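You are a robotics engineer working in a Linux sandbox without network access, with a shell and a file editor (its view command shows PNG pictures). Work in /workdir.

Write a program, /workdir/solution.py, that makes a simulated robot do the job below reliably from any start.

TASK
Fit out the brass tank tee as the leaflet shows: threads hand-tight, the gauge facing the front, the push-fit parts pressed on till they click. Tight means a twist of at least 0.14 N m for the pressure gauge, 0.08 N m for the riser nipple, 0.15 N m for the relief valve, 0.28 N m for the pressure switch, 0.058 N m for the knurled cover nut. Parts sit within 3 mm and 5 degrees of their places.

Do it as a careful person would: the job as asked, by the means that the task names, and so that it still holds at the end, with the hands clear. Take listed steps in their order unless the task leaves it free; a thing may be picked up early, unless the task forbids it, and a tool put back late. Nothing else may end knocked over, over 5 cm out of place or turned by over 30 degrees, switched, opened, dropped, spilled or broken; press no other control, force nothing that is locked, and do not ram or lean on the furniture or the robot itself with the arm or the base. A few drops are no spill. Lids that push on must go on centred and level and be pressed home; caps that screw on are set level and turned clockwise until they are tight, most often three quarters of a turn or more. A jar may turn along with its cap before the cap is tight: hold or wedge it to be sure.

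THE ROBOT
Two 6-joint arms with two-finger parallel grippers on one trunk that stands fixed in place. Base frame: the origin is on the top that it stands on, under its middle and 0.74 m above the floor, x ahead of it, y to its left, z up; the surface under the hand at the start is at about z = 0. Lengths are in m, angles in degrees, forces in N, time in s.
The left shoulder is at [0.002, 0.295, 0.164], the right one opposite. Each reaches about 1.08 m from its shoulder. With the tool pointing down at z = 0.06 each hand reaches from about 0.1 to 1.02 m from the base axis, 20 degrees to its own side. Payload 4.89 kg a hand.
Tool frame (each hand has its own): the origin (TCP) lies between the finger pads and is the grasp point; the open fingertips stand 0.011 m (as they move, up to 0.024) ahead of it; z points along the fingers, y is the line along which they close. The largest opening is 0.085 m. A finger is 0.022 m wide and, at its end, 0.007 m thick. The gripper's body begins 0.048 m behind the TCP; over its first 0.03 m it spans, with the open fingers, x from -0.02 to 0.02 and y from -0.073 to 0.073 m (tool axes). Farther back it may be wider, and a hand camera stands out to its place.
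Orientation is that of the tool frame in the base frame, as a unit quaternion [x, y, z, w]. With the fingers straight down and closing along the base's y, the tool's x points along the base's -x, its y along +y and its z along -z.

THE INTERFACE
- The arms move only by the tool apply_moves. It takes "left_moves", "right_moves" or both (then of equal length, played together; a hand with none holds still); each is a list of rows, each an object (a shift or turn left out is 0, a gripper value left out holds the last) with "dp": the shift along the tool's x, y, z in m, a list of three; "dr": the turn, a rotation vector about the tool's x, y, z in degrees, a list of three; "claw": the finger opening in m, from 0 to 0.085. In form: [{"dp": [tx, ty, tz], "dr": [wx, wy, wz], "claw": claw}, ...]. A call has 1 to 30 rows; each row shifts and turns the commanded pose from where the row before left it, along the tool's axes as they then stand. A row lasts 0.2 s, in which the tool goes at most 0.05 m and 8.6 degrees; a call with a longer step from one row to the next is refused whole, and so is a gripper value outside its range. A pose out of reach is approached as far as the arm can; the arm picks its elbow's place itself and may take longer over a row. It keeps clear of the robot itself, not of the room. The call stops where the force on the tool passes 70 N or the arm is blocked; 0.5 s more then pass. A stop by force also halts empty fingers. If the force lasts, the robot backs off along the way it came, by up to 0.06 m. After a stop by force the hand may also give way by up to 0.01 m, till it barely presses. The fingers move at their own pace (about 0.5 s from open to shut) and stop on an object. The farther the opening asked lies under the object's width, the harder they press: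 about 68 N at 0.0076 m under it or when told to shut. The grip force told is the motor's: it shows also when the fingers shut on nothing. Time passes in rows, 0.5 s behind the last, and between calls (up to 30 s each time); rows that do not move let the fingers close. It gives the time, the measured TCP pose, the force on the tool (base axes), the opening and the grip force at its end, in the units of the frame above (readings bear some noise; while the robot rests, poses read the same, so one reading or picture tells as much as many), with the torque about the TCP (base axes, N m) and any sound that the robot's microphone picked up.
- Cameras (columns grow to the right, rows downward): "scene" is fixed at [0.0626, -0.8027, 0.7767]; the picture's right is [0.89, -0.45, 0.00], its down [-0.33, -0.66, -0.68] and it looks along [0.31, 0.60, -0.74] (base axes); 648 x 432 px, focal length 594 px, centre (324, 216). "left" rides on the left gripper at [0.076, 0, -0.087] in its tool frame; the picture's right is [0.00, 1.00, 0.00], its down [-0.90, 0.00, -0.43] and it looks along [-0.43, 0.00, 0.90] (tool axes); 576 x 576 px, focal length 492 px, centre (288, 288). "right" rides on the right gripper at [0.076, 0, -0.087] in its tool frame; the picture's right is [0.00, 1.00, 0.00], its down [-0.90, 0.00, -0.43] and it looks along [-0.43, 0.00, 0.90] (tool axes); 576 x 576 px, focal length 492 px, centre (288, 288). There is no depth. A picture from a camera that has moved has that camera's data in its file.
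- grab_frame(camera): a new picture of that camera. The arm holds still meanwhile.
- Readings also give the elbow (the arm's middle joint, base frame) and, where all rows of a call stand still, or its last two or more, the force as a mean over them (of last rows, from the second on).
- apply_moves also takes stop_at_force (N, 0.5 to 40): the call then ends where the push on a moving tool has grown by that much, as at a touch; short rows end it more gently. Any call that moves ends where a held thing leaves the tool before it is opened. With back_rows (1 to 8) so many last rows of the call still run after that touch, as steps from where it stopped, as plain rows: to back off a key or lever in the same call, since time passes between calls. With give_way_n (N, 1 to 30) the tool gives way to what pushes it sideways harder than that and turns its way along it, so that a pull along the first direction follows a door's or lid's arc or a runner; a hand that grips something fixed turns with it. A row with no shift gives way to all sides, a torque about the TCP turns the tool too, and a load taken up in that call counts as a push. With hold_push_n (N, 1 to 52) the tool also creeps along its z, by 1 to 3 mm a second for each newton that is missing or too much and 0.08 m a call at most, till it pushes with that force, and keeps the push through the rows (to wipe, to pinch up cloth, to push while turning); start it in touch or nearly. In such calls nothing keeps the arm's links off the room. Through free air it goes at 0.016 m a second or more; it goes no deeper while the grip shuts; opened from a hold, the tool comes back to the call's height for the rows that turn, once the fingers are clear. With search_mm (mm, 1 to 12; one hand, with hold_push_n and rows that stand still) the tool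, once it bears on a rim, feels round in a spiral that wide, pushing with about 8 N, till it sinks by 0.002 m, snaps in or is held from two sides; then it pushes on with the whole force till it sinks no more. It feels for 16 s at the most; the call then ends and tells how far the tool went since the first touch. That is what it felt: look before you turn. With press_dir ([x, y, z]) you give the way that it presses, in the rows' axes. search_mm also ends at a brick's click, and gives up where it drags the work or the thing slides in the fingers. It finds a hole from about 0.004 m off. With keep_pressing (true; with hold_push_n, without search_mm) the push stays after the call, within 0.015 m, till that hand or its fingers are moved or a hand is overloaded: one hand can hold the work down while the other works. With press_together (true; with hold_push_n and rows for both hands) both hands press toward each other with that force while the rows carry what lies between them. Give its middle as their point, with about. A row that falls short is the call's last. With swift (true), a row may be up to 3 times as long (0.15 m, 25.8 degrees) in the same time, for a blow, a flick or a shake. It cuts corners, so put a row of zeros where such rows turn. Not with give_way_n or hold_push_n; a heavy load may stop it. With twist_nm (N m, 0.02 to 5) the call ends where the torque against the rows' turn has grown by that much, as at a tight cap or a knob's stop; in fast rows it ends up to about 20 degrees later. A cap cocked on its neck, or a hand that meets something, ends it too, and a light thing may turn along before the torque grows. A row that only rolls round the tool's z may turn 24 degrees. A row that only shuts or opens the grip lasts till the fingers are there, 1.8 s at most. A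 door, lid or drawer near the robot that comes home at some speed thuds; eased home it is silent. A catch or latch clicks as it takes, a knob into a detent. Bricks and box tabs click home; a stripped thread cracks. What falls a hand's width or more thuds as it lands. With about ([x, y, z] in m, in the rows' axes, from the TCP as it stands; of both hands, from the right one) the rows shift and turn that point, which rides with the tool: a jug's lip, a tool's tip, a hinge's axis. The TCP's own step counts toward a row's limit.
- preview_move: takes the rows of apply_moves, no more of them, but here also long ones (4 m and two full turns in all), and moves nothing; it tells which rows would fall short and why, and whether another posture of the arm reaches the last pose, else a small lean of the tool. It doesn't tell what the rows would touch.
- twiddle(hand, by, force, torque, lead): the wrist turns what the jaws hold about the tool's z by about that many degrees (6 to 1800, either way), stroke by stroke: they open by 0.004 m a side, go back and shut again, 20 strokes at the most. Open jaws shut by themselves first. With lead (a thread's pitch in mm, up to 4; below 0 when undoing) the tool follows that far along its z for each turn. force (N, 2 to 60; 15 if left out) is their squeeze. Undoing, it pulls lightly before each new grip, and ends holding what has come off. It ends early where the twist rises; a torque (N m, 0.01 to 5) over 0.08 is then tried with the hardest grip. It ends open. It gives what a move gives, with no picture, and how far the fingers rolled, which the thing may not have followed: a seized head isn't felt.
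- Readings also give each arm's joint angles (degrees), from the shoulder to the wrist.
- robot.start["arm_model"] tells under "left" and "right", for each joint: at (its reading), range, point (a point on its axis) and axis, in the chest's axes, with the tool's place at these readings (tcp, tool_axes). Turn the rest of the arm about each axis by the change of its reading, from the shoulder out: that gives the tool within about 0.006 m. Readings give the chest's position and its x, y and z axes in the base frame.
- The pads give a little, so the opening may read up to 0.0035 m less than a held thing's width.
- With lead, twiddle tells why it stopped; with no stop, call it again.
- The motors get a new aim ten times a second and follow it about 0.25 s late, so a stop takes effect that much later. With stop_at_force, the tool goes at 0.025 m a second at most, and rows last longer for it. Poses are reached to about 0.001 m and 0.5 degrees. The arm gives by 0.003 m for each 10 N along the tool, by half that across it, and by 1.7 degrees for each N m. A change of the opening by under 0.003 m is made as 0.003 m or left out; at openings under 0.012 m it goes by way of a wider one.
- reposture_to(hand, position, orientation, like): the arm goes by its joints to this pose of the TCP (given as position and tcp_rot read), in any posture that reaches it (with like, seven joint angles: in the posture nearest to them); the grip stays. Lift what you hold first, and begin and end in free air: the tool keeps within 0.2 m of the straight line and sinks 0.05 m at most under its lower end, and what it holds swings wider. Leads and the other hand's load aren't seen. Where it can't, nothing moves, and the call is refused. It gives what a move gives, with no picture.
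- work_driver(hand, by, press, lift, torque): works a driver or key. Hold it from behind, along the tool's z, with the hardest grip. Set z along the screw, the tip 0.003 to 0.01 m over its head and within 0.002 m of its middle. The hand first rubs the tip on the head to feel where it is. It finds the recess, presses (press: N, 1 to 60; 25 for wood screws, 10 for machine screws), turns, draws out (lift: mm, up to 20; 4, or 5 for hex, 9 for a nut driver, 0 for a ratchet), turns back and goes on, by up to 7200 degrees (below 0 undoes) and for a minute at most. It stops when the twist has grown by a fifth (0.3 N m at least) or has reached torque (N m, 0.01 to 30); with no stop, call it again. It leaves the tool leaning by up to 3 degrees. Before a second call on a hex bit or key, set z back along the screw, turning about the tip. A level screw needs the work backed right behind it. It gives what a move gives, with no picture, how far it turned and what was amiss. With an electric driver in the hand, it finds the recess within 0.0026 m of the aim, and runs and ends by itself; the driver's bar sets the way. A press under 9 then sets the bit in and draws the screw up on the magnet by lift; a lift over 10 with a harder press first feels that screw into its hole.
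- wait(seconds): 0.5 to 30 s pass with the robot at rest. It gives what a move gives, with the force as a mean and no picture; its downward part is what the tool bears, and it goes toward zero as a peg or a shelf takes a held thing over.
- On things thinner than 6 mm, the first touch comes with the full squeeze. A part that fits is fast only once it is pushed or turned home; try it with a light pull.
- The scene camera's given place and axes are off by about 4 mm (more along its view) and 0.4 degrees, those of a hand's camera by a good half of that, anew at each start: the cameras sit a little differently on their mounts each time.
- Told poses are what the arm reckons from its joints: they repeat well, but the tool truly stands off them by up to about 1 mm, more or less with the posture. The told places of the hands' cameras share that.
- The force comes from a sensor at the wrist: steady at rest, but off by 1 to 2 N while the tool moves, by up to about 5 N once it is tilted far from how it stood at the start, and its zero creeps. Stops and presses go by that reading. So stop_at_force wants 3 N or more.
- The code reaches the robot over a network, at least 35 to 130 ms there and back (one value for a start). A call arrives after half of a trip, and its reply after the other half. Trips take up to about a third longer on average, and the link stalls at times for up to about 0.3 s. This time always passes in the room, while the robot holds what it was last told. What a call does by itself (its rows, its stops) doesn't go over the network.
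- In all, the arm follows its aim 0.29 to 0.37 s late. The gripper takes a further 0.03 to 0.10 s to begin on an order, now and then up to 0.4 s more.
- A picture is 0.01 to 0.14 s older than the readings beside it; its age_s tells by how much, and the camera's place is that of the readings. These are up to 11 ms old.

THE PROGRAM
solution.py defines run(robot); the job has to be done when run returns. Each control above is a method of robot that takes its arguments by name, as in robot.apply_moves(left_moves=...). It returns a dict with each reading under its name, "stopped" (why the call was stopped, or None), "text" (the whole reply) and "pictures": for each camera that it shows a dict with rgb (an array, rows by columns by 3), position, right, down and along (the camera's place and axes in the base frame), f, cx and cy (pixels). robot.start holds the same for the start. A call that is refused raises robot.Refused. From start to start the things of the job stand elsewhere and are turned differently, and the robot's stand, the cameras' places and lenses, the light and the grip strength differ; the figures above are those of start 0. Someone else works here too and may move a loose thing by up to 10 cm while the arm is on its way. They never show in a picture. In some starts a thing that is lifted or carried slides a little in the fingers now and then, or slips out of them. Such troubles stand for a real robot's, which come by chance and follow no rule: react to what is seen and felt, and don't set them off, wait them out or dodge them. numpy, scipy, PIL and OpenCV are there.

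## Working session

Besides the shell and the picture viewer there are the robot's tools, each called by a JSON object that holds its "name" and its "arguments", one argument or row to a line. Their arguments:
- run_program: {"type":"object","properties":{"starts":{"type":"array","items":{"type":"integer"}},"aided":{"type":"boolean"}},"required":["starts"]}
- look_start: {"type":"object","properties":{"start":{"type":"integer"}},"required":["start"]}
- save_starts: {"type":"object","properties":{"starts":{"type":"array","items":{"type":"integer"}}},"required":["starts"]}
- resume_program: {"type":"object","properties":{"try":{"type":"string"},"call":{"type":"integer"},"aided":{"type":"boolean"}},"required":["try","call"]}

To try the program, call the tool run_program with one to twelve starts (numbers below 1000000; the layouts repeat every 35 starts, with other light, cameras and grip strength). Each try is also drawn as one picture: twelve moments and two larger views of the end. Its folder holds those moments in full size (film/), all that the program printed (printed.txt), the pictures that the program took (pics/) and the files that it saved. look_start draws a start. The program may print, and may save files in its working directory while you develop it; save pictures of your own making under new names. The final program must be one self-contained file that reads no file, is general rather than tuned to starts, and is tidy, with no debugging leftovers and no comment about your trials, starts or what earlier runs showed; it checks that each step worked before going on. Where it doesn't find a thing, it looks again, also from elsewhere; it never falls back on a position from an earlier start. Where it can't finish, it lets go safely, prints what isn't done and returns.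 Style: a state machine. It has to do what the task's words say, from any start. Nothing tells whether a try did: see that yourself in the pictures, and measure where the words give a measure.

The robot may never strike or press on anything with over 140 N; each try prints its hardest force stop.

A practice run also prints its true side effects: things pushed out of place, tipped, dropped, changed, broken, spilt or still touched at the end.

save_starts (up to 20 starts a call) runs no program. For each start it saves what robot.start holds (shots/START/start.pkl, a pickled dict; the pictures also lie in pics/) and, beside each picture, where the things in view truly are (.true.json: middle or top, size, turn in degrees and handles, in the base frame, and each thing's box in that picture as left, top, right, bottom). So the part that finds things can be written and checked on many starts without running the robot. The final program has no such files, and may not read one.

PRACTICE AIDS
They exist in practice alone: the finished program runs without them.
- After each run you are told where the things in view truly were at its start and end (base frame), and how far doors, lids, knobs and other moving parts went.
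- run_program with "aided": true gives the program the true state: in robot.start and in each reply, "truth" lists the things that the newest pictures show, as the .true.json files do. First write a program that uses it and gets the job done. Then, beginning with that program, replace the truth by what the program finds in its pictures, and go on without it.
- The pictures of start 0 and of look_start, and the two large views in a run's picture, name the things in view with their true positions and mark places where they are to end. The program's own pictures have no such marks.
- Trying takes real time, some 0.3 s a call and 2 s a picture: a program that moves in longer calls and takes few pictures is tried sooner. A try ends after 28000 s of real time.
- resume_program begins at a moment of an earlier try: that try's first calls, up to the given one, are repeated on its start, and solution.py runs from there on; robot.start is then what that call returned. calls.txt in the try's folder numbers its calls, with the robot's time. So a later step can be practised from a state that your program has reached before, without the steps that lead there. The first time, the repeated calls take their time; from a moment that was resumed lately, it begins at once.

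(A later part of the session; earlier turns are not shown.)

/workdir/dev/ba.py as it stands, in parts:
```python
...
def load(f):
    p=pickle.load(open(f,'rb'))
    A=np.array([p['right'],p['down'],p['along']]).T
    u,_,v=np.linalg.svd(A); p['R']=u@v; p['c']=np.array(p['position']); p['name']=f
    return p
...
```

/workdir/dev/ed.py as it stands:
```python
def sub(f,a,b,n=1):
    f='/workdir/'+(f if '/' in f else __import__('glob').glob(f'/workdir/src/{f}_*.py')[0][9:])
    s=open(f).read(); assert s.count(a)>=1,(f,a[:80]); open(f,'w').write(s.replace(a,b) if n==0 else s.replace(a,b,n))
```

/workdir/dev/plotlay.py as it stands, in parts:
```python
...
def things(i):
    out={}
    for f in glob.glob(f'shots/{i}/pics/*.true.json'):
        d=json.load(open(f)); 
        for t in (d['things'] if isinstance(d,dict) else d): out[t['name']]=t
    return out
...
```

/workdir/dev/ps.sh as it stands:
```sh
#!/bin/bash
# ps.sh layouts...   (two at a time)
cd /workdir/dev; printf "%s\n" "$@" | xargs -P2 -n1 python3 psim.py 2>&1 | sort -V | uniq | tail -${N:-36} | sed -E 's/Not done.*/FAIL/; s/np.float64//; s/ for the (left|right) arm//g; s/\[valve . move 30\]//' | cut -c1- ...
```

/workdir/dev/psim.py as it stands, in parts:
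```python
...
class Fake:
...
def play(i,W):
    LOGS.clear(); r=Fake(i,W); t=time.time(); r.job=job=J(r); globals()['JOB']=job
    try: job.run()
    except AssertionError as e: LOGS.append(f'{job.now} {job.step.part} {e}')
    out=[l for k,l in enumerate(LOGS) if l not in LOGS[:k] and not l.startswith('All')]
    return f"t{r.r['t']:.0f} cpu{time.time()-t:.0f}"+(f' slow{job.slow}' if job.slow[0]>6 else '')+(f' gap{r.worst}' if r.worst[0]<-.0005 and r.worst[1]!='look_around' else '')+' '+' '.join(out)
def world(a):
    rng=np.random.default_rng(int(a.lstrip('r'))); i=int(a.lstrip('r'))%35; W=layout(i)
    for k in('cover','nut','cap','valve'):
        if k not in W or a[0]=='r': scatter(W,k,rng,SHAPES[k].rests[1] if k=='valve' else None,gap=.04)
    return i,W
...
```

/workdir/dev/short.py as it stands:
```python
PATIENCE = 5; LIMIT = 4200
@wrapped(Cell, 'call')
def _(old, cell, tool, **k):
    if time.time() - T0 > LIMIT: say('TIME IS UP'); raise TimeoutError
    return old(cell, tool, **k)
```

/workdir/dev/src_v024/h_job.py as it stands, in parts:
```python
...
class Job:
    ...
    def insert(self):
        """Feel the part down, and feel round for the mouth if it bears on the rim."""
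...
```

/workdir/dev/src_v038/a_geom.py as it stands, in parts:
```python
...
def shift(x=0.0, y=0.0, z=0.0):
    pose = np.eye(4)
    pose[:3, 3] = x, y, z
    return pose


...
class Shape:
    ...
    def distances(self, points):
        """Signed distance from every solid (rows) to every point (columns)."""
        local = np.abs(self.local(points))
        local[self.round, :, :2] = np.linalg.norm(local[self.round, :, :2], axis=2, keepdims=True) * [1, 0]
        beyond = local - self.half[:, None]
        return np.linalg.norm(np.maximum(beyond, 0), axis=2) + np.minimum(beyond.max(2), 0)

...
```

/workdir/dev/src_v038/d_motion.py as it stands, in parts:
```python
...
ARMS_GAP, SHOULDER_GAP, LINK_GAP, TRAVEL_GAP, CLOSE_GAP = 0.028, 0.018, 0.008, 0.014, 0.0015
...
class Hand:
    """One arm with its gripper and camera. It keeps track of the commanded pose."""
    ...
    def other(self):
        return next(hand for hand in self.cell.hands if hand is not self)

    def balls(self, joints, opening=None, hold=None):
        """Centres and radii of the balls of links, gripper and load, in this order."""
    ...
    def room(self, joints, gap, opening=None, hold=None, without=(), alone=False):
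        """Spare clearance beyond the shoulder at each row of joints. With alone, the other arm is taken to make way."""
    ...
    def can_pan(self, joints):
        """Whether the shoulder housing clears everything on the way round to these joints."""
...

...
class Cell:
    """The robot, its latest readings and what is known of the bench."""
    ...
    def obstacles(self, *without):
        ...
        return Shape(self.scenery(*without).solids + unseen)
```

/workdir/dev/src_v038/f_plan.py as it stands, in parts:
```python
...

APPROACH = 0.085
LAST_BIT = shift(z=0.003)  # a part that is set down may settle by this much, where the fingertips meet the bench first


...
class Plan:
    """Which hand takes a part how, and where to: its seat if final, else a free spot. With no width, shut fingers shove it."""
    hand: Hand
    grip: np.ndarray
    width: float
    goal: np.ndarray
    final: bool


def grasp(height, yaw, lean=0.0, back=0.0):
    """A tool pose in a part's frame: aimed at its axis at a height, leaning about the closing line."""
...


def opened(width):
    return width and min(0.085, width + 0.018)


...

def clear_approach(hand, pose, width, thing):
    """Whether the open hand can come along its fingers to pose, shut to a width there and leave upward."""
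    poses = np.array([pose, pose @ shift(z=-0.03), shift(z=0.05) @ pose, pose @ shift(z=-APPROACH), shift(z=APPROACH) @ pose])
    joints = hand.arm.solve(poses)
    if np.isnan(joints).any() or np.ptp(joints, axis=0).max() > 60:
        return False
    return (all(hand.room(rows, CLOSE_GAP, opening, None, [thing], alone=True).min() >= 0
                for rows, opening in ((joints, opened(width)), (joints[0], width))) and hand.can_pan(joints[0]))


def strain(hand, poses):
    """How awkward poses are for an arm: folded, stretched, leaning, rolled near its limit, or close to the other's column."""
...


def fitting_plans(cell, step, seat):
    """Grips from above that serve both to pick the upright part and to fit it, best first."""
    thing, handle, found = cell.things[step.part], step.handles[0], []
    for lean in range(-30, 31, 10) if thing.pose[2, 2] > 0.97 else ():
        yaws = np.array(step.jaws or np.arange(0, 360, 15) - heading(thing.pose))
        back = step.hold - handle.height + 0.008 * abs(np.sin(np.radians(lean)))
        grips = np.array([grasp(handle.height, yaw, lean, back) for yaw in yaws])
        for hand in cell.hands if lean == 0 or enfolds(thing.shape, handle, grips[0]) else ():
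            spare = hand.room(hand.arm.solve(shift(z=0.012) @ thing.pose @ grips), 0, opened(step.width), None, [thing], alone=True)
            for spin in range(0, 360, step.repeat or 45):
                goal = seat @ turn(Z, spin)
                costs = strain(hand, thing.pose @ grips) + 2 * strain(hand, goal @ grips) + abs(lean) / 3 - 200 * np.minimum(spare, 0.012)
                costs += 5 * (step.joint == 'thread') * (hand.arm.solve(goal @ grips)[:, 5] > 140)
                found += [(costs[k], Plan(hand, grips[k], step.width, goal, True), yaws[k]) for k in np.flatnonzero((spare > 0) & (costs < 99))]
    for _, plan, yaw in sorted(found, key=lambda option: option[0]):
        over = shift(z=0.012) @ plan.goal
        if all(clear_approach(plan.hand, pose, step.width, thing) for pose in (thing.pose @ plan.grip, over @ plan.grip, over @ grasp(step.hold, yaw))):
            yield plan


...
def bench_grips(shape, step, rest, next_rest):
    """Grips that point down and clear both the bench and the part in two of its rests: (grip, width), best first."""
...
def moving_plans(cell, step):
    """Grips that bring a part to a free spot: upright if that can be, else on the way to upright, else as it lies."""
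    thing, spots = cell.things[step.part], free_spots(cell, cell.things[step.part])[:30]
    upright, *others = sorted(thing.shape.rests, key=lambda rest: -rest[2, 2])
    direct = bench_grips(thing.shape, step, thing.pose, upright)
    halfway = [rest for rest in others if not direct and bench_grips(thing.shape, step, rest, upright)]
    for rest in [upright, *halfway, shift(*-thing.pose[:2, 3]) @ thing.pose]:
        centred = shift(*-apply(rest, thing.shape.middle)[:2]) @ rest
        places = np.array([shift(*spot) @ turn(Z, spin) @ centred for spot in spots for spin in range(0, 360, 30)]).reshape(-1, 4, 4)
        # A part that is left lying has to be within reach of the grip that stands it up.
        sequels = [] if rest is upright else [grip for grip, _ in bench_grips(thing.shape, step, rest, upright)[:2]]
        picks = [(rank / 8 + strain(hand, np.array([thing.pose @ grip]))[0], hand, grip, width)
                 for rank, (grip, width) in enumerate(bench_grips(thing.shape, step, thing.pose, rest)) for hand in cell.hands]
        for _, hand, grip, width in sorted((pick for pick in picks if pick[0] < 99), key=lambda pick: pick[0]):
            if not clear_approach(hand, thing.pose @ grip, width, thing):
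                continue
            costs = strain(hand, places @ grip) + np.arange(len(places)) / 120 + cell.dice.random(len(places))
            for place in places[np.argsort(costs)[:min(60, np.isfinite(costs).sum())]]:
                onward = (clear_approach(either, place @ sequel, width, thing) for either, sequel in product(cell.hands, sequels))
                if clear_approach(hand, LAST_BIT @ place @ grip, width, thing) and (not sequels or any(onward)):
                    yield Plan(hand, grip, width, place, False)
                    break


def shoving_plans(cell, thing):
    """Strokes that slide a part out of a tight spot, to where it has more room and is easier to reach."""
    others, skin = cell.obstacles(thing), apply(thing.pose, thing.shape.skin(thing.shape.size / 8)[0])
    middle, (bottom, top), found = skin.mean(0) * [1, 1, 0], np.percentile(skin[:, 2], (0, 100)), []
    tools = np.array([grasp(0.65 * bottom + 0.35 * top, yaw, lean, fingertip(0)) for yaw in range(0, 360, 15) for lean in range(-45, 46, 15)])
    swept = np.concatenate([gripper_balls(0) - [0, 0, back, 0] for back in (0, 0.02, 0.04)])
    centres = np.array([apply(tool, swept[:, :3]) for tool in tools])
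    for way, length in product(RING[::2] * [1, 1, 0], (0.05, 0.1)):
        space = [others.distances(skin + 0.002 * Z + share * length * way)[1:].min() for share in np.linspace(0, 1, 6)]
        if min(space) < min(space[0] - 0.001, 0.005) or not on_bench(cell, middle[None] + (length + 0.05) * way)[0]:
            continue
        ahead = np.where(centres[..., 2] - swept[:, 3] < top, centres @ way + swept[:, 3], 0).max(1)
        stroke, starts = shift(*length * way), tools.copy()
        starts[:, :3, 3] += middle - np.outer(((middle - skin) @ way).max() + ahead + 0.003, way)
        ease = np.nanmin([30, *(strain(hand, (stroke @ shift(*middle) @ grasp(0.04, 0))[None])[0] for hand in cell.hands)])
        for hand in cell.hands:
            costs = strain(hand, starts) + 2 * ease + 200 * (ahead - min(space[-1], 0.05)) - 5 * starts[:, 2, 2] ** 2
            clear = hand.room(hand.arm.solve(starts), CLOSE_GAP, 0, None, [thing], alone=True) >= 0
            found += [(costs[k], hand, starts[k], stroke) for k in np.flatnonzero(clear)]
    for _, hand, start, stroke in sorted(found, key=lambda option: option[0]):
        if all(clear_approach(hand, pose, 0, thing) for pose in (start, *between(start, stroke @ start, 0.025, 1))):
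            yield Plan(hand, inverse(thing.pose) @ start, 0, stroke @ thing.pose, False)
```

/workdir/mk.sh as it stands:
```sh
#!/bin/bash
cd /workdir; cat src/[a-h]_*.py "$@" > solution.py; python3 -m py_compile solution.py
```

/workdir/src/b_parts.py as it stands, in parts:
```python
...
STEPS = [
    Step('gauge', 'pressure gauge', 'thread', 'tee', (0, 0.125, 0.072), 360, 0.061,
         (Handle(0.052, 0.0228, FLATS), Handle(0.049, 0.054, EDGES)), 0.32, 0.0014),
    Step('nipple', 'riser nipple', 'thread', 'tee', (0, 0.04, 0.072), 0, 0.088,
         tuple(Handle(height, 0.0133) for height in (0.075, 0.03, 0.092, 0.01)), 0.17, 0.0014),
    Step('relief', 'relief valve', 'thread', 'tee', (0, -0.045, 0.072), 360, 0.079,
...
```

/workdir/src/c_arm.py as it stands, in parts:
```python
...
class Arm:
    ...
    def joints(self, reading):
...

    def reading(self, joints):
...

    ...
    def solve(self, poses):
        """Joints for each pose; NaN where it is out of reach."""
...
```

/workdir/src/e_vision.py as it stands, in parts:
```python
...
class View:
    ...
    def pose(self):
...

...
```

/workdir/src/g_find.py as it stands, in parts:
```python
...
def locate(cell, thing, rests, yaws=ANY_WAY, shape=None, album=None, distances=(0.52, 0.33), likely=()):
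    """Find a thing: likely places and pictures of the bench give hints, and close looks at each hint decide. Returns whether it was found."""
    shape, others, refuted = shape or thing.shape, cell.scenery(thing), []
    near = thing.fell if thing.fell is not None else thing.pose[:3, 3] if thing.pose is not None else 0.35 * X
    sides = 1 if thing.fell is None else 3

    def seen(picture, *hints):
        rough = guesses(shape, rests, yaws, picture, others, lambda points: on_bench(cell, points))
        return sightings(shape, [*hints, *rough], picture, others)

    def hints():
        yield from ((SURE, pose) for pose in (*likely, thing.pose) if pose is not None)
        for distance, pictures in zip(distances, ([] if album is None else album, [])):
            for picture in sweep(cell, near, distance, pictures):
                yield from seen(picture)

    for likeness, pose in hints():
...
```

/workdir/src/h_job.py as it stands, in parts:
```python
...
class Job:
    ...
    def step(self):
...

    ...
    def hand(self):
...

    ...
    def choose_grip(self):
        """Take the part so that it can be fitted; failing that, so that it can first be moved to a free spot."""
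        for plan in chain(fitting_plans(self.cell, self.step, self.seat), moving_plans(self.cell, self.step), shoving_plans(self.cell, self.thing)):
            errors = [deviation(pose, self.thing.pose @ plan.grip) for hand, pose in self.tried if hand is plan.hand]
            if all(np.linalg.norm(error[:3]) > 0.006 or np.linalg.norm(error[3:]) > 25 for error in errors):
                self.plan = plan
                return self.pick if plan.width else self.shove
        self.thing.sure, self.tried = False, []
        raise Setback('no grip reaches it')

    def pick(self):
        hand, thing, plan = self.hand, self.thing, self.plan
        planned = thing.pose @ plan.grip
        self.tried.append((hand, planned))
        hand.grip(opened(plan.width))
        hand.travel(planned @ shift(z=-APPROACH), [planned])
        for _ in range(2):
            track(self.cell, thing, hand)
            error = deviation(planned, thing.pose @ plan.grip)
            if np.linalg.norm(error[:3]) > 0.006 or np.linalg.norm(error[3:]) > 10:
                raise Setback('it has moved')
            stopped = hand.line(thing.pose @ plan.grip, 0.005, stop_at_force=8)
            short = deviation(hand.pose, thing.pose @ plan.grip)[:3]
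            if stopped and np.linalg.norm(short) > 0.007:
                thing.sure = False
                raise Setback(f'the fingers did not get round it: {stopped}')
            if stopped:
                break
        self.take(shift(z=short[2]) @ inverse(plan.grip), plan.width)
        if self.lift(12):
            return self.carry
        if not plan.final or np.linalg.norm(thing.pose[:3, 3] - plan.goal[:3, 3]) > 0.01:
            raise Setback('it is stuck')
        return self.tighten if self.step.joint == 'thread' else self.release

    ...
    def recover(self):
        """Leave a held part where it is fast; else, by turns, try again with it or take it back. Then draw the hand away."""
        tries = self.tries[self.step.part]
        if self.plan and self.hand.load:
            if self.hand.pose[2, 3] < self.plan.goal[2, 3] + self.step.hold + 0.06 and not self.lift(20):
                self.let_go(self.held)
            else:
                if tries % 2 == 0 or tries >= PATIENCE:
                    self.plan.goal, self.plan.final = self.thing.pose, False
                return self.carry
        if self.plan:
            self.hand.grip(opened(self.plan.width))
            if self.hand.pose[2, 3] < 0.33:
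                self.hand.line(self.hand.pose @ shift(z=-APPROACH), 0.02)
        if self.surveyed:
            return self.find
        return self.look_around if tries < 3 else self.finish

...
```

```bash
cd /workdir/dev; cat > t5.py <<'E'
import sys; A=sys.argv[1:]; sys.argv=sys.argv[:1]
from psim import *
NAM='col sho upper elbow fore w1 w2 w3 tool'.split()
def why(h,q,hold=None,opening=None,without=()):
    c,r=h.balls(q,opening,hold); c=c[0]; link=np.r_[h.arm.link,np.full(len(r)-len(h.arm.link),8)]; O=h.cell.obstacles(*without)
    D=O.distances(c)-r; D[:,link<2]=9; k,b=np.unravel_index(D.argmin(),D.shape)
    c2,r2=h.other.balls(h.other.joints); d=np.linalg.norm(c[:,None]-c2[0],axis=2)-r[:,None]-r2; a,e=np.unravel_index(d.argmin(),d.shape)
    s=np.linalg.norm(c[link==8][:,None]-c[link==4],axis=2)-r[link==8][:,None]-r[link==4]
    return f'{np.round(q)} thing {D.min():.3f} {NAM[link[b]]}#{b} {O.solids[k].colour}{O.solids[k].pose[:3,3].round(2)} other {d.min():.3f} {NAM[link[a]]}#{a} {e} self {s.min():.3f}'
old=Hand.route
def route(h,goal,alone=False):
    t=time.time(); r=old(h,goal,alone)
    if r is None or time.time()-t>4:
        hold=h.load and (h.load.shape,h.load.hold); print(JOBN(),'ROUTE',h.name,alone,r is None,h.can_pan(goal),'\n  from',why(h,h.joints,hold),'\n  to',why(h,goal,hold),'\n  other',h.other.joints.round())
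    return r
import psim
JOBN=lambda:(psim.JOB.now,psim.JOB.step.part if psim.JOB.steps else '')
Hand.route=route
if __name__=='__main__':
    for a in A: print(a,play(*world(a)),flush=True)
E
python3 t5.py 3 8 | cut -c1-200
```

```text
('look_around', 'gauge') ROUTE left False True False 
  from [-23.   0.  86.  86.  -0. -23.] thing 0.046 fore#31 wood[1.04 0.   1.02] other 0.567 w2#40 32 self 0.086 
  to [ 35. -20. 105.  85.   0.   0.] thing 0.064 tool#51 grey[0.64 0.   0.14] other 0.585 upper#11 3 self 0.088 
  other [154. -77.  94.  17.   0. 154.]
('look_around', 'gauge') ROUTE left False True False 
  from [-23.   0.  86.  86.  -0. -23.] thing 0.046 fore#31 wood[1.04 0.   1.02] other 0.567 w2#40 32 self 0.086 
  to [ 35. -40. 125.  85.   0.   0.] thing 0.018 tool#63 grey[0.64 0.   0.14] other 0.514 elbow#19 3 self 0.088 
  other [154. -77.  94.  17.   0. 154.]
('look_around', 'gauge') ROUTE left False True False 
  from [-23.   0.  86.  86.  -0. -23.] thing 0.046 fore#31 wood[1.04 0.   1.02] other 0.567 w2#40 32 self 0.086 
  to [ 50. -20. 105.  85.   0.   0.] thing 0.060 upper#8 wood[0.4  0.18 0.06] other 0.595 upper#12 3 self 0.088 
  other [154. -77.  94.  17.   0. 154.]
('look_around', 'gauge') ROUTE left False True False 
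  from [-23.   0.  86.  86.  -0. -23.] thing 0.046 fore#31 wood[1.04 0.   1.02] other 0.567 w2#40 32 self 0.086 
  to [ 50. -40. 125.  85.   0.   0.] thing 0.022 tool#65 grey[0.64 0.   0.14] other 0.479 elbow#19 3 self 0.088 
  other [154. -77.  94.  17.   0. 154.]
('carry', 'switch') ROUTE left False True True 
  from [-68.  51.  46.  97.  -0.  22.] thing 0.044 elbow#19 dark[-0.08  0.    0.46] other 0.029 fore#31 76 self 0.076 
  to [-52.   2.  97.  99.   0.  38.] thing 0.058 tool#214 shade[ 0.27 -0.06  0.17] other 0.168 tool#91 7 self 0.074 
  other [-20. -20. 105.  85.   0.  -0.]
3 t462 cpu30 slow(17, 'carry') switch/carry: no free way for the left arm [valve r move 30]
('look_around', 'gauge') ROUTE left False True False 
  from [-6. -3. 87. 84. -0. -6.] thing 0.027 w2#40 wood[1.04 0.   1.02] other 0.338 tool#71 58 self 0.089 
  to [ 35. -20. 105.  85.   0.   0.] thing 0.064 tool#51 grey[0.64 0.   0.14] other 0.362 elbow#19 19 self 0.088 
  other [ 4.  2. 86. 88.  0.  4.]
('look_around', 'gauge') ROUTE left False True False 
  from [-6. -3. 87. 84. -0. -6.] thing 0.027 w2#40 wood[1.04 0.   1.02] other 0.338 tool#71 58 self 0.089 
  to [ 35. -40. 125.  85.   0.   0.] thing 0.018 tool#63 grey[0.64 0.   0.14] other 0.321 elbow#19 19 self 0.088 
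  other [ 4.  2. 86. 88.  0.  4.]
('look_around', 'gauge') ROUTE left False True False 
  from [-6. -3. 87. 84. -0. -6.] thing 0.027 w2#40 wood[1.04 0.   1.02] other 0.338 tool#71 58 self 0.089 
  to [ 50. -20. 105.  85.   0.   0.] thing 0.060 upper#8 wood[0.4  0.18 0.06] other 0.360 elbow#19 19 self 0.088 
  other [ 4.  2. 86. 88.  0.  4.]
('look_around', 'gauge') ROUTE left False True False 
  from [-6. -3. 87. 84. -0. -6.] thing 0.027 w2#40 wood[1.04 0.   1.02] other 0.338 tool#71 58 self 0.089 
  to [ 50. -40. 125.  85.   0.   0.] thing 0.021 tool#65 grey[0.64 0.   0.14] other 0.278 elbow#19 19 self 0.088 
  other [ 4.  2. 86. 88.  0.  4.]
('look_around', 'gauge') ROUTE right False True False 
  from [ 4.  2. 86. 88.  0.  4.] thing -0.020 w2#40 wood[1.04 0.   1.02] other 0.384 elbow#19 19 self 0.085 
  to [-35. -20. 105.  85.   0.   0.] thing 0.064 tool#50 grey[0.64 0.   0.14] other 0.323 elbow#19 19 self 0.088 
  other [ 20. -20. 105.  85.  -0.  -0.]
('look_around', 'gauge') ROUTE right False True False 
  from [ 4.  2. 86. 88.  0.  4.] thing -0.020 w2#40 wood[1.04 0.   1.02] other 0.384 elbow#19 19 self 0.085 
  to [-35. -40. 125.  85.   0.   0.] thing 0.018 tool#52 grey[0.64 0.   0.14] other 0.258 elbow#19 19 self 0.088 
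  other [ 20. -20. 105.  85.  -0.  -0.]
('look_around', 'gauge') ROUTE right False True False 
  from [ 4.  2. 86. 88.  0.  4.] thing -0.020 w2#40 wood[1.04 0.   1.02] other 0.384 elbow#19 19 self 0.085 
  to [-50. -20. 105.  85.   0.   0.] thing 0.052 upper#8 wood[ 0.4  -0.42  0.06] other 0.332 elbow#19 19 self 0.088 
  other [ 20. -20. 105.  85.  -0.  -0.]
('look_around', 'gauge') ROUTE right False True False 
  from [ 4.  2. 86. 88.  0.  4.] thing -0.020 w2#40 wood[1.04 0.   1.02] other 0.384 elbow#19 19 self 0.085 
  to [-50. -40. 125.  85.   0.   0.] thing 0.021 tool#52 grey[0.64 0.   0.14] other 0.230 elbow#19 19 self 0.088 
  other [ 20. -20. 105.  85.  -0.  -0.]
('carry', 'switch') ROUTE left False False True 
  from [-68.  51.  45.  97.  -0.  22.] thing 0.044 elbow#19 dark[-0.08  0.    0.46] other 0.028 fore#31 76 self 0.076 
  to [-52.   2.  97.  99.   0.  38.] thing 0.058 tool#213 shade[ 0.27 -0.06  0.17] other 0.167 tool#91 7 self 0.074 
  other [-20. -20. 105.  85.   0.  -0.]
8 t452 cpu24 slow(14, 'carry') [nut r 20] [valve l move 30]
```

```bash
cd /workdir/dev; cat > e1.py <<'E'
from ed import sub
sub('d', """def room(self, joints, gap, opening=None, hold=None, without=(), alone=False):""", """def room(self, joints, gap, opening=None, hold=None, without=(), alone=False, arms_gap=ARMS_GAP):""")
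sub('d', "pairs = [(moving, radii + ARMS_GAP,", "pairs = [(moving, radii + arms_gap,")
sub('d', "def route(self, goal, alone=False):", "def route(self, goal, **leeway):")
sub('d', "at_ends = self.room(ends, TRAVEL_GAP, hold=hold, alone=alone) - 0.001", "at_ends = self.room(ends, TRAVEL_GAP, hold=hold, **leeway) - 0.001")
sub('d', "(self.room(path, TRAVEL_GAP, hold=hold, alone=alone) >= least)", "(self.room(path, TRAVEL_GAP, hold=hold, **leeway) >= least)")
sub('d', """            legs = self.route(joints[0])
        if legs is None:""", """            legs = self.route(joints[0]) or self.route(joints[0], arms_gap=ARMS_GAP / 3)
        if legs is None:""")
E
python3 e1.py; sed -i 's/def route(h,goal,alone=False):/def route(h,goal,**alone):/; s/r=old(h,goal,alone)/r=old(h,goal,**alone)/; s/if r is None or time.time()-t>4:/if (r is None or time.time()-t>4) and JOBN()[0]!="look_around":/' t5.py; cat t4.py | head -30; python3 t4.py 29
```

```text
import sys; A=sys.argv[1:]
from psim import *
import cv2
ims=[]
for a in A:
    i,W=world(a); seen=layout(i); S=230; im=np.full((int(.95*S),int(1.6*S),3),255,np.uint8)
    px=lambda P:np.c_[(.8-P[:,1])*S,(.8-P[:,0])*S].astype(np.int32)
    for s in ROOM[4:]: cv2.fillConvexPoly(im,cv2.convexHull(px(Shape([s]).corners)),(90,90,90))
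    for k,p in W.items():
        col={'cover':(0,0,255),'nut':(255,0,0),'cap':(0,170,0),'valve':(255,0,255),'leaflet':(200,200,200)}.get(k,(200,160,90) if 'rack' in k or k=='tee' else (60,60,60))
        cv2.fillConvexPoly(im,cv2.convexHull(px(apply(p,SHAPES[k].corners))),col)
    cv2.putText(im,a+' '+' '.join(k for k in W if k not in seen),(2,12),0,.45,(0,0,0)); cv2.rectangle(im,(0,0),im.shape[1::-1],(0,0,0),2); ims.append(im)
save(ims,4)
```

```bash
cd /workdir/dev; python3 t4.py 29 4 22 17; python3 t5.py 29 3 | cut -c1-200; python3 - <<'E'
import sys; sys.argv=sys.argv[:1]; sys.path.insert(0,'.')
from psim import *
print(world('29')[1]['valve'].round(3), world('29')[1]['leaflet'][:3,3])
E
```

```text
29 t342 cpu17 [valve l shove [-0.01  0.05]] valve/choose_grip: no grip reaches it Not done: ball valve, blue pipe, end cap
('carry', 'switch') ROUTE left {} True True 
  from [-68.  51.  46.  97.  -0.  22.] thing 0.044 elbow#19 dark[-0.08  0.    0.46] other 0.029 fore#31 76 self 0.076 
  to [-52.   2.  97.  99.   0.  38.] thing 0.058 tool#214 shade[ 0.27 -0.06  0.17] other 0.168 tool#91 7 self 0.074 
  other [-20. -20. 105.  85.   0.  -0.]
3 t458 cpu29 slow(16, 'carry') [valve r move 30]
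[[-0.951 -0.167 -0.259  0.488]
 [-0.255 -0.045  0.966 -0.037]
 [-0.173  0.985  0.     0.017]
 [ 0.     0.     0.     1.   ]] [ 0.601 -0.167  0.   ]
```

View /workdir/viz/m.png

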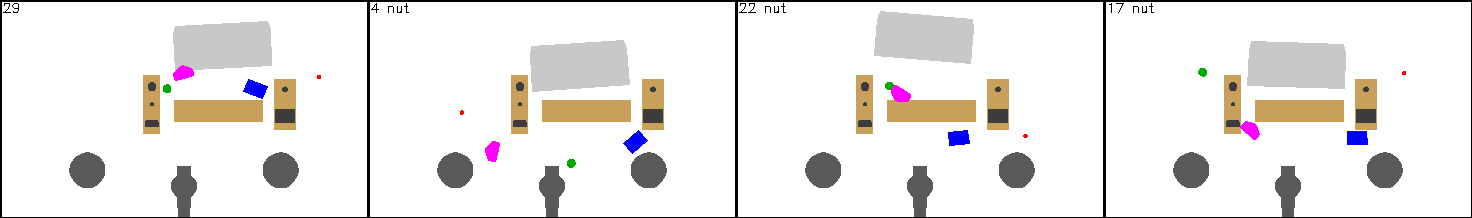

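```bash
cd /workdir/dev; cat > t7.py <<'E'
import sys; sys.argv=sys.argv[:1]
from t5 import *
i,W=world('29'); r=Fake(i,W); cell=Cell(r)
for k,p in W.items(): cell.things[k].pose=p
for s in STEPS[:6]: cell.things[s.part].pose=cell.things[s.base].pose@shift(*s.seat)
step=STEPS[6]; th=cell.things['valve']
def best(th):
  res=[]
  for g,w in bench_grips(th.shape,step,th.pose,th.pose):
    for h in cell.hands:
        pose=th.pose@g; poses=np.array([pose,pose@shift(z=-.03),shift(z=.05)@pose,pose@shift(z=-APPROACH),shift(z=APPROACH)@pose]); q=h.arm.solve(poses); rm=h.room(q,CLOSE_GAP,opened(w),None,[th],alone=True); k=rm.argmin()
        if rm[k]>-.5: res.append((rm[k],h.name,k,pose[:3,2].round(2),why(h,q[k],None,opened(w),[th])))
  for x in sorted(res,key=lambda x:-x[0])[:5]: print(*x)
best(th)
for p in islice(shoving_plans(cell,th),4): print(p.hand.name,(p.goal-th.pose)[:3,3],(th.pose@p.grip)[:3,2].round(2))
th.pose=shift(-.013,.048)@th.pose; best(th)
E
python3 t7.py | cut -c1-170
```

```text
-0.004029528931979293 left 0 [ 0.09 -0.33 -0.94] [-23.  22. 124. 158. -16.  50.] thing -0.003 tool#46 grey[ 0.58 -0.17  0.14] other 0.355 tool#71 7 self 0.054
-0.004029528931979404 left 0 [ 0.09 -0.33 -0.94] [ -23.   22.  124.  158.  -16. -130.] thing -0.003 tool#61 grey[ 0.58 -0.17  0.14] other 0.352 tool#76 7 self 0.087
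-0.004029528931979682 right 0 [ 0.09 -0.33 -0.94] [ 42.  34.  95. 119. -18. 118.] thing -0.003 tool#46 grey[ 0.58 -0.17  0.14] other 0.042 fore#30 64 self 0.029
-0.004040208170981181 left 0 [ 0.13 -0.48 -0.87] [-19.  23. 129. 170. -25.  52.] thing -0.003 tool#48 grey[ 0.58 -0.17  0.14] other 0.363 tool#71 7 self 0.076
-0.004040208170981236 left 0 [ 0.13 -0.48 -0.87] [ -19.   23.  129.  170.  -25. -128.] thing -0.003 tool#59 grey[ 0.58 -0.17  0.14] other 0.362 tool#76 7 self 0.107
left [-0.0129  0.0483  0.    ] [ 0.  0. -1.]
right [-0.0129  0.0483  0.    ] [ 0.  0. -1.]
right [-0.0129  0.0483  0.    ] [ 0.  0. -1.]
left [-0.0129  0.0483  0.    ] [ 0.13  0.22 -0.97]
-0.004873373173212698 right 0 [ 0.04 -0.17 -0.98] [ 39.  31. 100. 127.  -9. 114.] thing -0.003 tool#46 grey[ 0.58 -0.17  0.14] other 0.045 w2#40 51 self 0.041
-0.004873373173212698 right 0 [ 0.04 -0.17 -0.98] [ 39.  31. 100. 127.  -9. -66.] thing -0.003 tool#61 grey[ 0.58 -0.17  0.14] other 0.045 w2#40 51 self 0.008
-0.0048733731732127535 left 0 [ 0.04 -0.17 -0.98] [ -27.   23.  118.  147.   -7. -132.] thing -0.003 tool#61 grey[ 0.58 -0.17  0.14] other 0.344 tool#76 7 self 0.069
-0.0048733731732129755 left 0 [ 0.04 -0.17 -0.98] [-27.  23. 118. 147.  -7.  48.] thing -0.003 tool#46 grey[ 0.58 -0.17  0.14] other 0.347 tool#71 7 self 0.040
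-0.005435112371129664 left 0 [-0.09  0.33 -0.94] [-36.  32.  96. 112.  12.  38.] thing -0.004 tool#46 grey[ 0.58 -0.17  0.14] other 0.309 w2#37 7 self 0.042
```

```bash
cd /workdir/dev; cat > e1.py <<'E'
from ed import sub
sub('f', """    goal: np.ndarray
    final: bool
""", """    goal: np.ndarray
    final: bool
    opening: float = 0.0  # of the fingers on their way to it
""")
sub('f', """def opened(width):
    return width and min(0.085, width + 0.018)
""", """def opened(width, margin=ROOMY):
    return width and min(0.085, width + margin)
""")
sub('f', """APPROACH = 0.085
""", """APPROACH = 0.085
ROOMY, SNUG = 0.018, 0.008  # how much wider than a part the fingers open, as a rule and in a tight spot
""")
sub('f', '''def clear_approach(hand, pose, width, thing):''', '''def clear_approach(hand, pose, width, thing, margin=ROOMY):''')
sub('f', "((joints, opened(width)), (joints[0], width))) and hand.can_pan(joints[0]))\n", '''((joints, opened(width, margin)), (joints[0], width))) and hand.can_pan(joints[0]))


def way_in(hand, grip, width, thing):
    """The opening with which a hand gets round a part as it stands; 0 if it does not."""
    return next((opened(width, margin) for margin in (ROOMY, SNUG) if clear_approach(hand, thing.pose @ grip, width, thing, margin)), 0)
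''')
sub('f', "thing.pose @ grips), 0, opened(step.width), None, [thing], alone=True)", "thing.pose @ grips), 0, opened(step.width, SNUG), None, [thing], alone=True)")
sub('f', "200 * np.minimum(spare, 0.012)", "200 * np.minimum(spare, 0.017)")
sub('f', """        over = shift(z=0.012) @ plan.goal
        if all(clear_approach(plan.hand, pose, step.width, thing) for pose in (thing.pose @ plan.grip, over @ plan.grip, over @ grasp(step.hold, yaw))):
""", """        over, plan.opening = shift(z=0.012) @ plan.goal, way_in(plan.hand, plan.grip, step.width, thing)
        if plan.opening and all(clear_approach(plan.hand, over @ grip, step.width, thing) for grip in (plan.grip, grasp(step.hold, yaw))):
""")
sub('f', """            if not clear_approach(hand, thing.pose @ grip, width, thing):
                continue
""", """            opening = way_in(hand, grip, width, thing)
            if not opening:
                continue
""")
sub('f', "yield Plan(hand, grip, width, place, False)\n                    break", "yield Plan(hand, grip, width, place, False, opening)\n                    break")
sub('f', '''def shoving_plans(cell, thing):
    """Strokes that slide a part out of a tight spot, to where it has more room and is easier to reach."""
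''', '''def shoving_plans(cell, step):
    """Strokes that slide a part out of a tight spot, to where it has more room and is easier to reach."""
    thing = cell.things[step.part]
    grips = bench_grips(thing.shape, step, thing.pose, thing.pose)
''')
sub('f', """        for hand in cell.hands:
            costs = strain(hand, starts) + 2 * ease""", """        ease += 8 * (not any(clear_approach(hand, stroke @ thing.pose @ grip, width, thing, SNUG)
                             for hand, (grip, width) in product(cell.hands, grips[::len(grips) // 7 + 1])))
        for hand in cell.hands:
            costs = strain(hand, starts) + 2 * ease""")
sub('h', "shoving_plans(self.cell, self.thing)", "shoving_plans(self.cell, self.step)")
sub('h', "        hand.grip(opened(plan.width))\n        hand.travel", "        hand.grip(plan.opening)\n        hand.travel")
sub('h', """        if self.plan:
            self.hand.grip(opened(self.plan.width))
""", """        if self.plan:
            self.hand.grip(self.plan.opening)
""")
E
python3 e1.py; time N=60 W=200 ./ps.sh 29 4 22 17 0 2 5 6 14 16 2>&1 | sed 's/\[valve . move 0\]/V0/; s/\[valve . move [0-9]*\]/V/g'
```

```text
0 t458 cpu13 V0 
2 t500 cpu31 slow(15, 'carry') [cover r 20] V0 
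4 t507 cpu32 slow(7, 'pick') [cover r shove [0.   0.05]] [cover l 10] V  [valve r 10]
5 t494 cpu20 slow(7, 'carry') [switch r 10] [nut r 30] V0 
6 t470 cpu15 [cover r 20] [nut r 10] V  [valve r 10]
14 t481 cpu17 [switch r 10] [cover r 20] V0  [cap r 10]
16 t426 cpu10 
17 t477 cpu13 [cover r move 20] V0 
22 t469 cpu11 [nut r 20] V0 
29 t461 cpu16 [valve r shove [ 0.   -0.05]] 
real	1m31.780s
user	2m53.969s
sys	0m7.409s
```

```bash
cd /workdir/dev; cat > e1.py <<'E'
from ed import sub
sub('h', "            self.hand.grip(self.plan.opening)\n", "            self.hand.grip(max(self.plan.opening, self.hand.opening + 0.012 * (self.hand.reading('grasp_force') > 5)))\n")
sub('g', """    sides = 1 if thing.fell is None else 3
""", """    sides = 1 if thing.fell is None else 3
    for hand in cell.hands:
        if hand.opening < 0.08 and hand.room(hand.joints, CLOSE_GAP, 0.085)[0] > 0:
            hand.grip(0.085)
""")
sub('dev/short.py', "PATIENCE = 5; LIMIT = 4200", "PATIENCE = 9; LIMIT = 4500")
E
python3 e1.py; cd ..; ./mk.sh dev/spy.py dev/short.py
```

```text
(no output)
```

{"name": "run_program", "arguments": {
  "starts": [74,64,57,52],
  "aided": true
}}

```text
start 74: the program ran to its end; ended at 873 s after 366 calls; force stops 0; side effects: none; picture: runs/039_start74/film.png
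truly, at the start (base frame, m): switch cover middle [0.182, -0.363, 0.026], turned 130.0 degrees; pressure gauge middle [0.267, 0.14, 0.067], turned -90.0 degrees; relief valve middle [0.423, 0.14, 0.067], turned -90.0 degrees; riser nipple middle [0.346, 0.14, 0.057], turned -90.0 degrees; pressure switch middle [0.296, -0.44, 0.064], turned -90.0 degrees; knurled cover nut middle [0.309, -0.693, 0.008], turned -55.0 degrees; blue pipe stub middle [0.411, -0.44, 0.061], turned -90.0 degrees; leaflet middle [0.518, -0.123, 0.133], turned -86.0 degrees
truly, at the end (base frame, m): switch cover middle [0.182, -0.323, 0.026], turned 140.0 degrees; pressure gauge middle [0.317, -0.025, 0.11], turned -90.0 degrees; relief valve middle [0.313, -0.195, 0.109], turned -90.0 degrees; riser nipple middle [0.316, -0.11, 0.122], turned -135.0 degrees; pressure switch middle [0.316, -0.11, 0.208], turned 90.0 degrees; knurled cover nut middle [0.309, -0.693, 0.008], turned -55.0 degrees; push-fit ball valve middle [0.141, 0.256, 0.019], turned 77.0 degrees; blue pipe stub middle [0.411, -0.44, 0.061], turned -90.0 degrees; push-fit end cap middle [0.09, -0.083, 0.016], turned 59.0 degrees
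switch cover: the left arm did not get there: out of reach
switch cover: no free way for the left arm
switch cover: no free way for the left arm
switch cover: no free way for the left arm
switch cover: no free way for the left arm
switch cover: no free way for the left arm
switch cover: no free way for the left arm
switch cover: no free way for the left arm
Not done: switch cover, knurled cover nut, ball valve, blue pipe, end cap

start 64: the program ran to its end; ended at 1288 s after 516 calls; force stops 0; side effects: none; picture: runs/039_start64/film.png
truly, at the start (base frame, m): switch cover middle [0.414, -0.311, 0.026], turned 68.0 degrees; pressure gauge middle [0.266, 0.14, 0.067], turned -90.0 degrees; relief valve middle [0.423, 0.14, 0.067], turned -90.0 degrees; riser nipple middle [0.346, 0.14, 0.057], turned -90.0 degrees; knurled cover nut middle [0.466, -0.587, 0.008], turned 0.0 degrees; push-fit ball valve middle [0.48, 0.003, 0.023], turned 15.0 degrees; blue pipe stub middle [0.411, -0.44, 0.061], turned -90.0 degrees; push-fit end cap middle [0.414, 0.074, 0.016], turned 81.0 degrees; leaflet middle [0.608, -0.171, 0.133], turned -87.0 degrees
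truly, at the end (base frame, m): switch cover middle [0.316, -0.11, 0.218], turned -90.0 degrees; pressure gauge middle [0.317, -0.025, 0.11], turned -89.0 degrees; relief valve middle [0.313, -0.195, 0.109], turned -90.0 degrees; riser nipple middle [0.316, -0.11, 0.122], turned -135.0 degrees; pressure switch middle [0.316, -0.11, 0.208], turned 90.0 degrees; knurled cover nut middle [0.316, -0.11, 0.252], turned 50.0 degrees; push-fit ball valve middle [0.308, -0.275, 0.124], turned -90.0 degrees; blue pipe stub middle [0.316, -0.275, 0.195], turned -45.0 degrees; push-fit end cap middle [0.316, -0.275, 0.241], turned 20.0 degrees
All parts are fitted.

start 57: the program ran to its end; ended at 1278 s after 535 calls; force stops 0; side effects: none; picture: runs/039_start57/film.png
truly, at the start (base frame, m): switch cover middle [0.199, -0.168, 0.026], turned -84.0 degrees; pressure gauge middle [0.266, 0.24, 0.067], turned -90.0 degrees; relief valve middle [0.423, 0.24, 0.067], turned -90.0 degrees; riser nipple middle [0.346, 0.24, 0.057], turned -90.0 degrees; pressure switch middle [0.296, -0.34, 0.064], turned -90.0 degrees; push-fit ball valve middle [0.39, 0.084, 0.019], turned 148.0 degrees; blue pipe stub middle [0.411, -0.34, 0.061], turned -90.0 degrees; push-fit end cap middle [0.426, 0.132, 0.016], turned -17.0 degrees; leaflet middle [0.644, -0.022, 0.133], turned -95.0 degrees
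truly, at the end (base frame, m): switch cover middle [0.317, -0.01, 0.218], turned 92.0 degrees; pressure gauge middle [0.316, 0.075, 0.11], turned -90.0 degrees; relief valve middle [0.313, -0.095, 0.109], turned -89.0 degrees; riser nipple middle [0.316, -0.01, 0.122], turned -135.0 degrees; pressure switch middle [0.316, -0.01, 0.208], turned 93.0 degrees; knurled cover nut middle [0.316, -0.01, 0.252], turned -125.0 degrees; push-fit ball valve middle [0.308, -0.175, 0.124], turned -91.0 degrees; blue pipe stub middle [0.316, -0.175, 0.195], turned -46.0 degrees; push-fit end cap middle [0.316, -0.175, 0.241], turned -32.0 degrees
All parts are fitted.

start 52: the program ran to its end; ended at 1381 s after 597 calls; force stops 0; side effects: none; picture: runs/039_start52/film.png
truly, at the start (base frame, m): switch cover middle [0.2, -0.301, 0.026], turned 92.0 degrees; pressure gauge middle [0.267, 0.24, 0.067], turned -90.0 degrees; relief valve middle [0.423, 0.24, 0.067], turned -90.0 degrees; riser nipple middle [0.346, 0.24, 0.057], turned -90.0 degrees; pressure switch middle [0.296, -0.34, 0.064], turned -90.0 degrees; push-fit ball valve middle [0.234, 0.163, 0.019], turned -40.0 degrees; blue pipe stub middle [0.411, -0.34, 0.061], turned -90.0 degrees; push-fit end cap middle [0.486, 0.37, 0.016], turned 47.0 degrees; leaflet middle [0.523, -0.043, 0.133], turned -92.0 degrees
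truly, at the end (base frame, m): switch cover middle [0.316, -0.01, 0.218], turned -88.0 degrees; pressure gauge middle [0.317, 0.075, 0.11], turned -90.0 degrees; relief valve middle [0.313, -0.095, 0.109], turned -89.0 degrees; riser nipple middle [0.316, -0.01, 0.122], turned -135.0 degrees; pressure switch middle [0.316, -0.01, 0.208], turned 93.0 degrees; knurled cover nut middle [0.316, -0.01, 0.252], turned -15.0 degrees; push-fit ball valve middle [0.308, -0.175, 0.124], turned -90.0 degrees; blue pipe stub middle [0.316, -0.175, 0.195], turned -45.0 degrees; push-fit end cap middle [0.316, -0.175, 0.241], turned -103.0 degrees
ball valve: the valve slipped out of the fingers
end cap: the cap slipped out of the fingers
end cap: the cap slipped out of the fingers
All parts are fitted.
```

```bash
cd /workdir; grep -n -A32 '^find cover' runs/039_start74/log.txt | head -48 | cut -c1-330; cd dev; python3 armchk.py 039_start74 039_start64 039_start57 039_start52
```

```text
178:find cover right t=738 real=788 
179-choose_grip cover None t=738 real=788 
180-shove cover right t=738 real=792 
181:find cover right t=765 real=810 
182-    see cover 41 ['0.80 [ 182 -323]', '0.79 [ 182 -323]', '0.70 [ 166 -341]'] 3.5s
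183-    !! ["right hand out of reach, approached as far as the arm can: row 8 (row 8: the arm would meet the robot's body; short by 0.002 m and 4.0 degrees)"] [-35.3, -20.3, 0.0, 105.3, 84.8, 89.9, -0.1] [14.6, -47.3, 0.0, 147.4, 96.2, 98.7, 115.1] 0.0848
184-    see cover 42 ['0.78 [ 182 -324]', '0.68 [ 182 -323]', '0.56 [ 166 -338]'] 3.8s
185-    see cover 43 ['0.87 [ 182 -323]', '0.84 [ 199 -298]', '0.78 [ 182 -323]'] 3.2s
186-  located cover 43 [ 182.1 -323.    -0.6] y-130.1 up[-0. -0.  1.] true [0.182, -0.323, 0.026] y-130 t0 z0.0
187-choose_grip cover None t=791 real=850 
188-  plan True grip [ 0.   6.1 46.7] y-90.0 up[-0.34  0.   -0.94] goal [ 315.6 -109.8  192. ] y-0.4 up[0. 0. 1.]
189-pick cover left t=791 real=850 
190-    !! ['left hand out of reach, approached as far as the arm can: row 7 (row 7: the arm would meet the other arm; short by 0.029 m and 2.0 degrees)'] [62.8, 53.0, 0.0, 35.9, 71.0, 80.2, -154.2] [-34.8, -19.8, 0.0, 104.9, 85.0, 90.1, 0.1] 0.074
191-SETBACK pick the left arm did not get there: out of reach true [0.182, -0.323, 0.026] y-130 t0 z0.0
192-recover cover left t=824 real=871 
193-    !! ['left hand out of reach, approached as far as the arm can: row 5 (row 5: joint 3 at its end (1 is at the shoulder); short by 0.016 m and 0.0 degrees)'] [62.0, 65.7, 0.0, 1.1, 49.2, 80.4, -154.9] [-34.8, -19.7, 0.0, 104.9, 85.0, 90.1, 0.1] 0.074
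194:find cover left t=827 real=873 
195-choose_grip cover None t=827 real=873 
196-  plan True grip [ 0.   6.1 46.7] y90.0 up[ 0.34  0.   -0.94] goal [ 315.6 -109.8  192. ] y179.6 up[0. 0. 1.]
197-pick cover left t=827 real=873 
198-SETBACK pick no free way for the left arm true [0.182, -0.323, 0.026] y-130 t0 z0.0
199-recover cover left t=829 real=875 
200-    !! ['left hand out of reach, approached as far as the arm can: row 1 (row 1: joint 3 at its end (1 is at the shoulder); short by 0.015 m and 0.0 degrees)'] [62.0, 65.5, 0.0, 1.2, 49.2, 80.4, -154.9] [-49.9, -20.0, 0.0, 105.1, 85.1, 90.1, 0.0] 0.074
201:find cover left t=831 real=876 
202-choose_grip cover None t=831 real=876 
203-  plan False grip [ 0.   0.7 31.9] y90.0 up[ 0.34  0.   -0.94] goal [465.5 350.2  -0. ] y-90.0 up[0. 0. 1.]
204-pick cover left t=831 real=876 
205-SETBACK pick no free way for the left arm true [0.182, -0.323, 0.026] y-130 t0 z0.0
206-recover cover left t=833 real=877 
207-    !! ['left hand out of reach, approached as far as the arm can: row 1 (row 1: joint 3 at its end (1 is at the shoulder); short by 0.015 m and 0.0 degrees)'] [61.9, 65.3, 0.0, 1.2, 49.2, 80.4, -155.0] [-49.9, -20.0, 0.0, 105.1, 85.1, 90.1, 0.0] 0.074
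208:find cover left t=834 real=879 
209-choose_grip cover None t=834 real=879 
210-  plan False grip [ 0.   0.7 51.9] y90.0 up[ 0.34  0.   -0.94] goal [465.5 350.2  -0. ] y-90.0 up[0. 0. 1.]
211-pick cover left t=834 real=879 
212-SETBACK pick no free way for the left arm true [0.182, -0.323, 0.026] y-130 t0 z0.0
213-recover cover left t=836 real=880 
214-    !! ['left hand out of reach, approached as far as the arm can: row 1 (row 1: joint 3 at its end (1 is at the shoulder); short by 0.015 m and 0.0 degrees)'] [61.8, 65.2, 0.0, 1.2, 49.1, 80.4, -155.0] [-49.9, -20.0, 0.0, 105.1, 85.1, 90.1, 0.0] 0.074
215:find cover left t=838 real=882 
216-choose_grip cover None t=838 real=882 
217-  plan False grip [ 0.   0.7 31.9] y-90.0 up[-0.34  0.   -0.94] goal [565.5 300.3  -0. ] y30.0 up[0. 0. 1.]
218-pick cover left t=838 real=882 
219-SETBACK pick no free way for the left arm true [0.182, -0.323, 0.026] y-130 t0 z0.0
220-recover cover left t=840 real=883 
221-    !! ['left hand out of reach, approached as far as the arm can: row 1 (row 1: joint 3 at its end (1 is at the shoulder); short by 0.015 m and 0.0 degrees)'] [61.8, 65.0, 0.0, 1.2, 49.1, 80.3, -155.0] [-49.9, -20.0, 0.0, 105.1, 85.1, 90.1, 0.0] 0.074
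222:find cover left t=842 real=884 
223-choose_grip cover None t=842 real=884 
224-  plan False grip [ 0.   0.7 61.9] y90.0 up[ 0.34  0.   -0.94] goal [465.5 350.2  -0. ] y-120.0 up[0. 0. 1.]
225-pick cover left t=842 real=885 
039_start74 right robot's body 0.002 [14.6, -47.3, 0.0, 147.4, 96.2, 98.7, 115.1]
     [(112, 'tool', 7), (117, 'upper', 7), (125, 'tool', 0)] [(34, 'tool', 'sho'), (39, 'w3', 'fore'), (61, 'tool', 'w1')] knuckle [ 0.215 -0.372  0.367] tcp [ 0.187 -0.286  0.138]
039_start74 left other arm 0.029 [62.8, 53.0, 0.0, 35.9, 71.0, 80.2, -154.2]
     [(24, 'w3', 'tool'), (28, 'tool', 'sho'), (32, 'w2', 'tool')]
039_start74 left None 0.016 [62.0, 65.7, 0.0, 1.1, 49.2, 80.4, -154.9]
     [(70, 'elbow', 6), (73, 'upper', 6), (105, 'upper', 8)] [(48, 'w3', 'fore'), (60, 'tool', 'w1'), (121, 'tool', 'fore')] knuckle [ 0.444 -0.317  0.529] tcp [ 0.268 -0.342  0.235]
039_start74 left None 0.015 [62.0, 65.5, 0.0, 1.2, 49.2, 80.4, -154.9]
     [(70, 'elbow', 6), (73, 'upper', 6), (105, 'upper', 8)] [(48, 'w3', 'fore'), (60, 'tool', 'w1'), (121, 'tool', 'fore')] knuckle [ 0.443 -0.316  0.531] tcp [ 0.268 -0.342  0.237]
039_start74 left None 0.015 [61.9, 65.3, 0.0, 1.2, 49.2, 80.4, -155.0]
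     [(71, 'elbow', 6), (74, 'upper', 6), (105, 'fore', 3)] [(48, 'w3', 'fore'), (60, 'tool', 'w1'), (121, 'tool', 'fore')] knuckle [ 0.444 -0.314  0.534] tcp [ 0.269 -0.341  0.24 ]
039_start74 left None 0.015 [61.8, 65.2, 0.0, 1.2, 49.1, 80.4, -155.0]
     [(71, 'elbow', 6), (74, 'upper', 6), (104, 'fore', 3)] [(48, 'w3', 'fore'), (60, 'tool', 'w1'), (121, 'tool', 'fore')] knuckle [ 0.445 -0.313  0.535] tcp [ 0.27  -0.341  0.241]
039_start74 left None 0.015 [61.8, 65.0, 0.0, 1.2, 49.1, 80.3, -155.0]
     [(71, 'elbow', 6), (74, 'upper', 6), (104, 'fore', 3)] [(48, 'w3', 'fore'), (60, 'tool', 'w1'), (121, 'tool', 'fore')] knuckle [ 0.444 -0.312  0.538] tcp [ 0.269 -0.341  0.244]
039_start74 left None 0.015 [61.7, 64.7, 0.0, 1.2, 49.2, 80.3, -155.1]
     [(72, 'elbow', 6), (75, 'upper', 6), (103, 'fore', 3)] [(48, 'w3', 'fore'), (60, 'tool', 'w1'), (121, 'tool', 'fore')] knuckle [ 0.445 -0.309  0.542] tcp [ 0.271 -0.34   0.248]
039_start74 left None 0.015 [61.6, 64.6, 0.0, 1.2, 49.2, 80.3, -155.1]
     [(73, 'elbow', 6), (76, 'upper', 6), (102, 'fore', 3)] [(48, 'w3', 'fore'), (60, 'tool', 'w1'), (121, 'tool', 'fore')] knuckle [ 0.446 -0.308  0.544] tcp [ 0.272 -0.34   0.25 ]
039_start74 left None 0.015 [61.6, 64.4, 0.0, 1.2, 49.0, 80.3, -155.2]
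     [(73, 'elbow', 6), (76, 'upper', 6), (103, 'fore', 3)] [(48, 'w3', 'fore'), (60, 'tool', 'w1'), (121, 'tool', 'fore')] knuckle [ 0.445 -0.307  0.547] tcp [ 0.271 -0.339  0.252]
```

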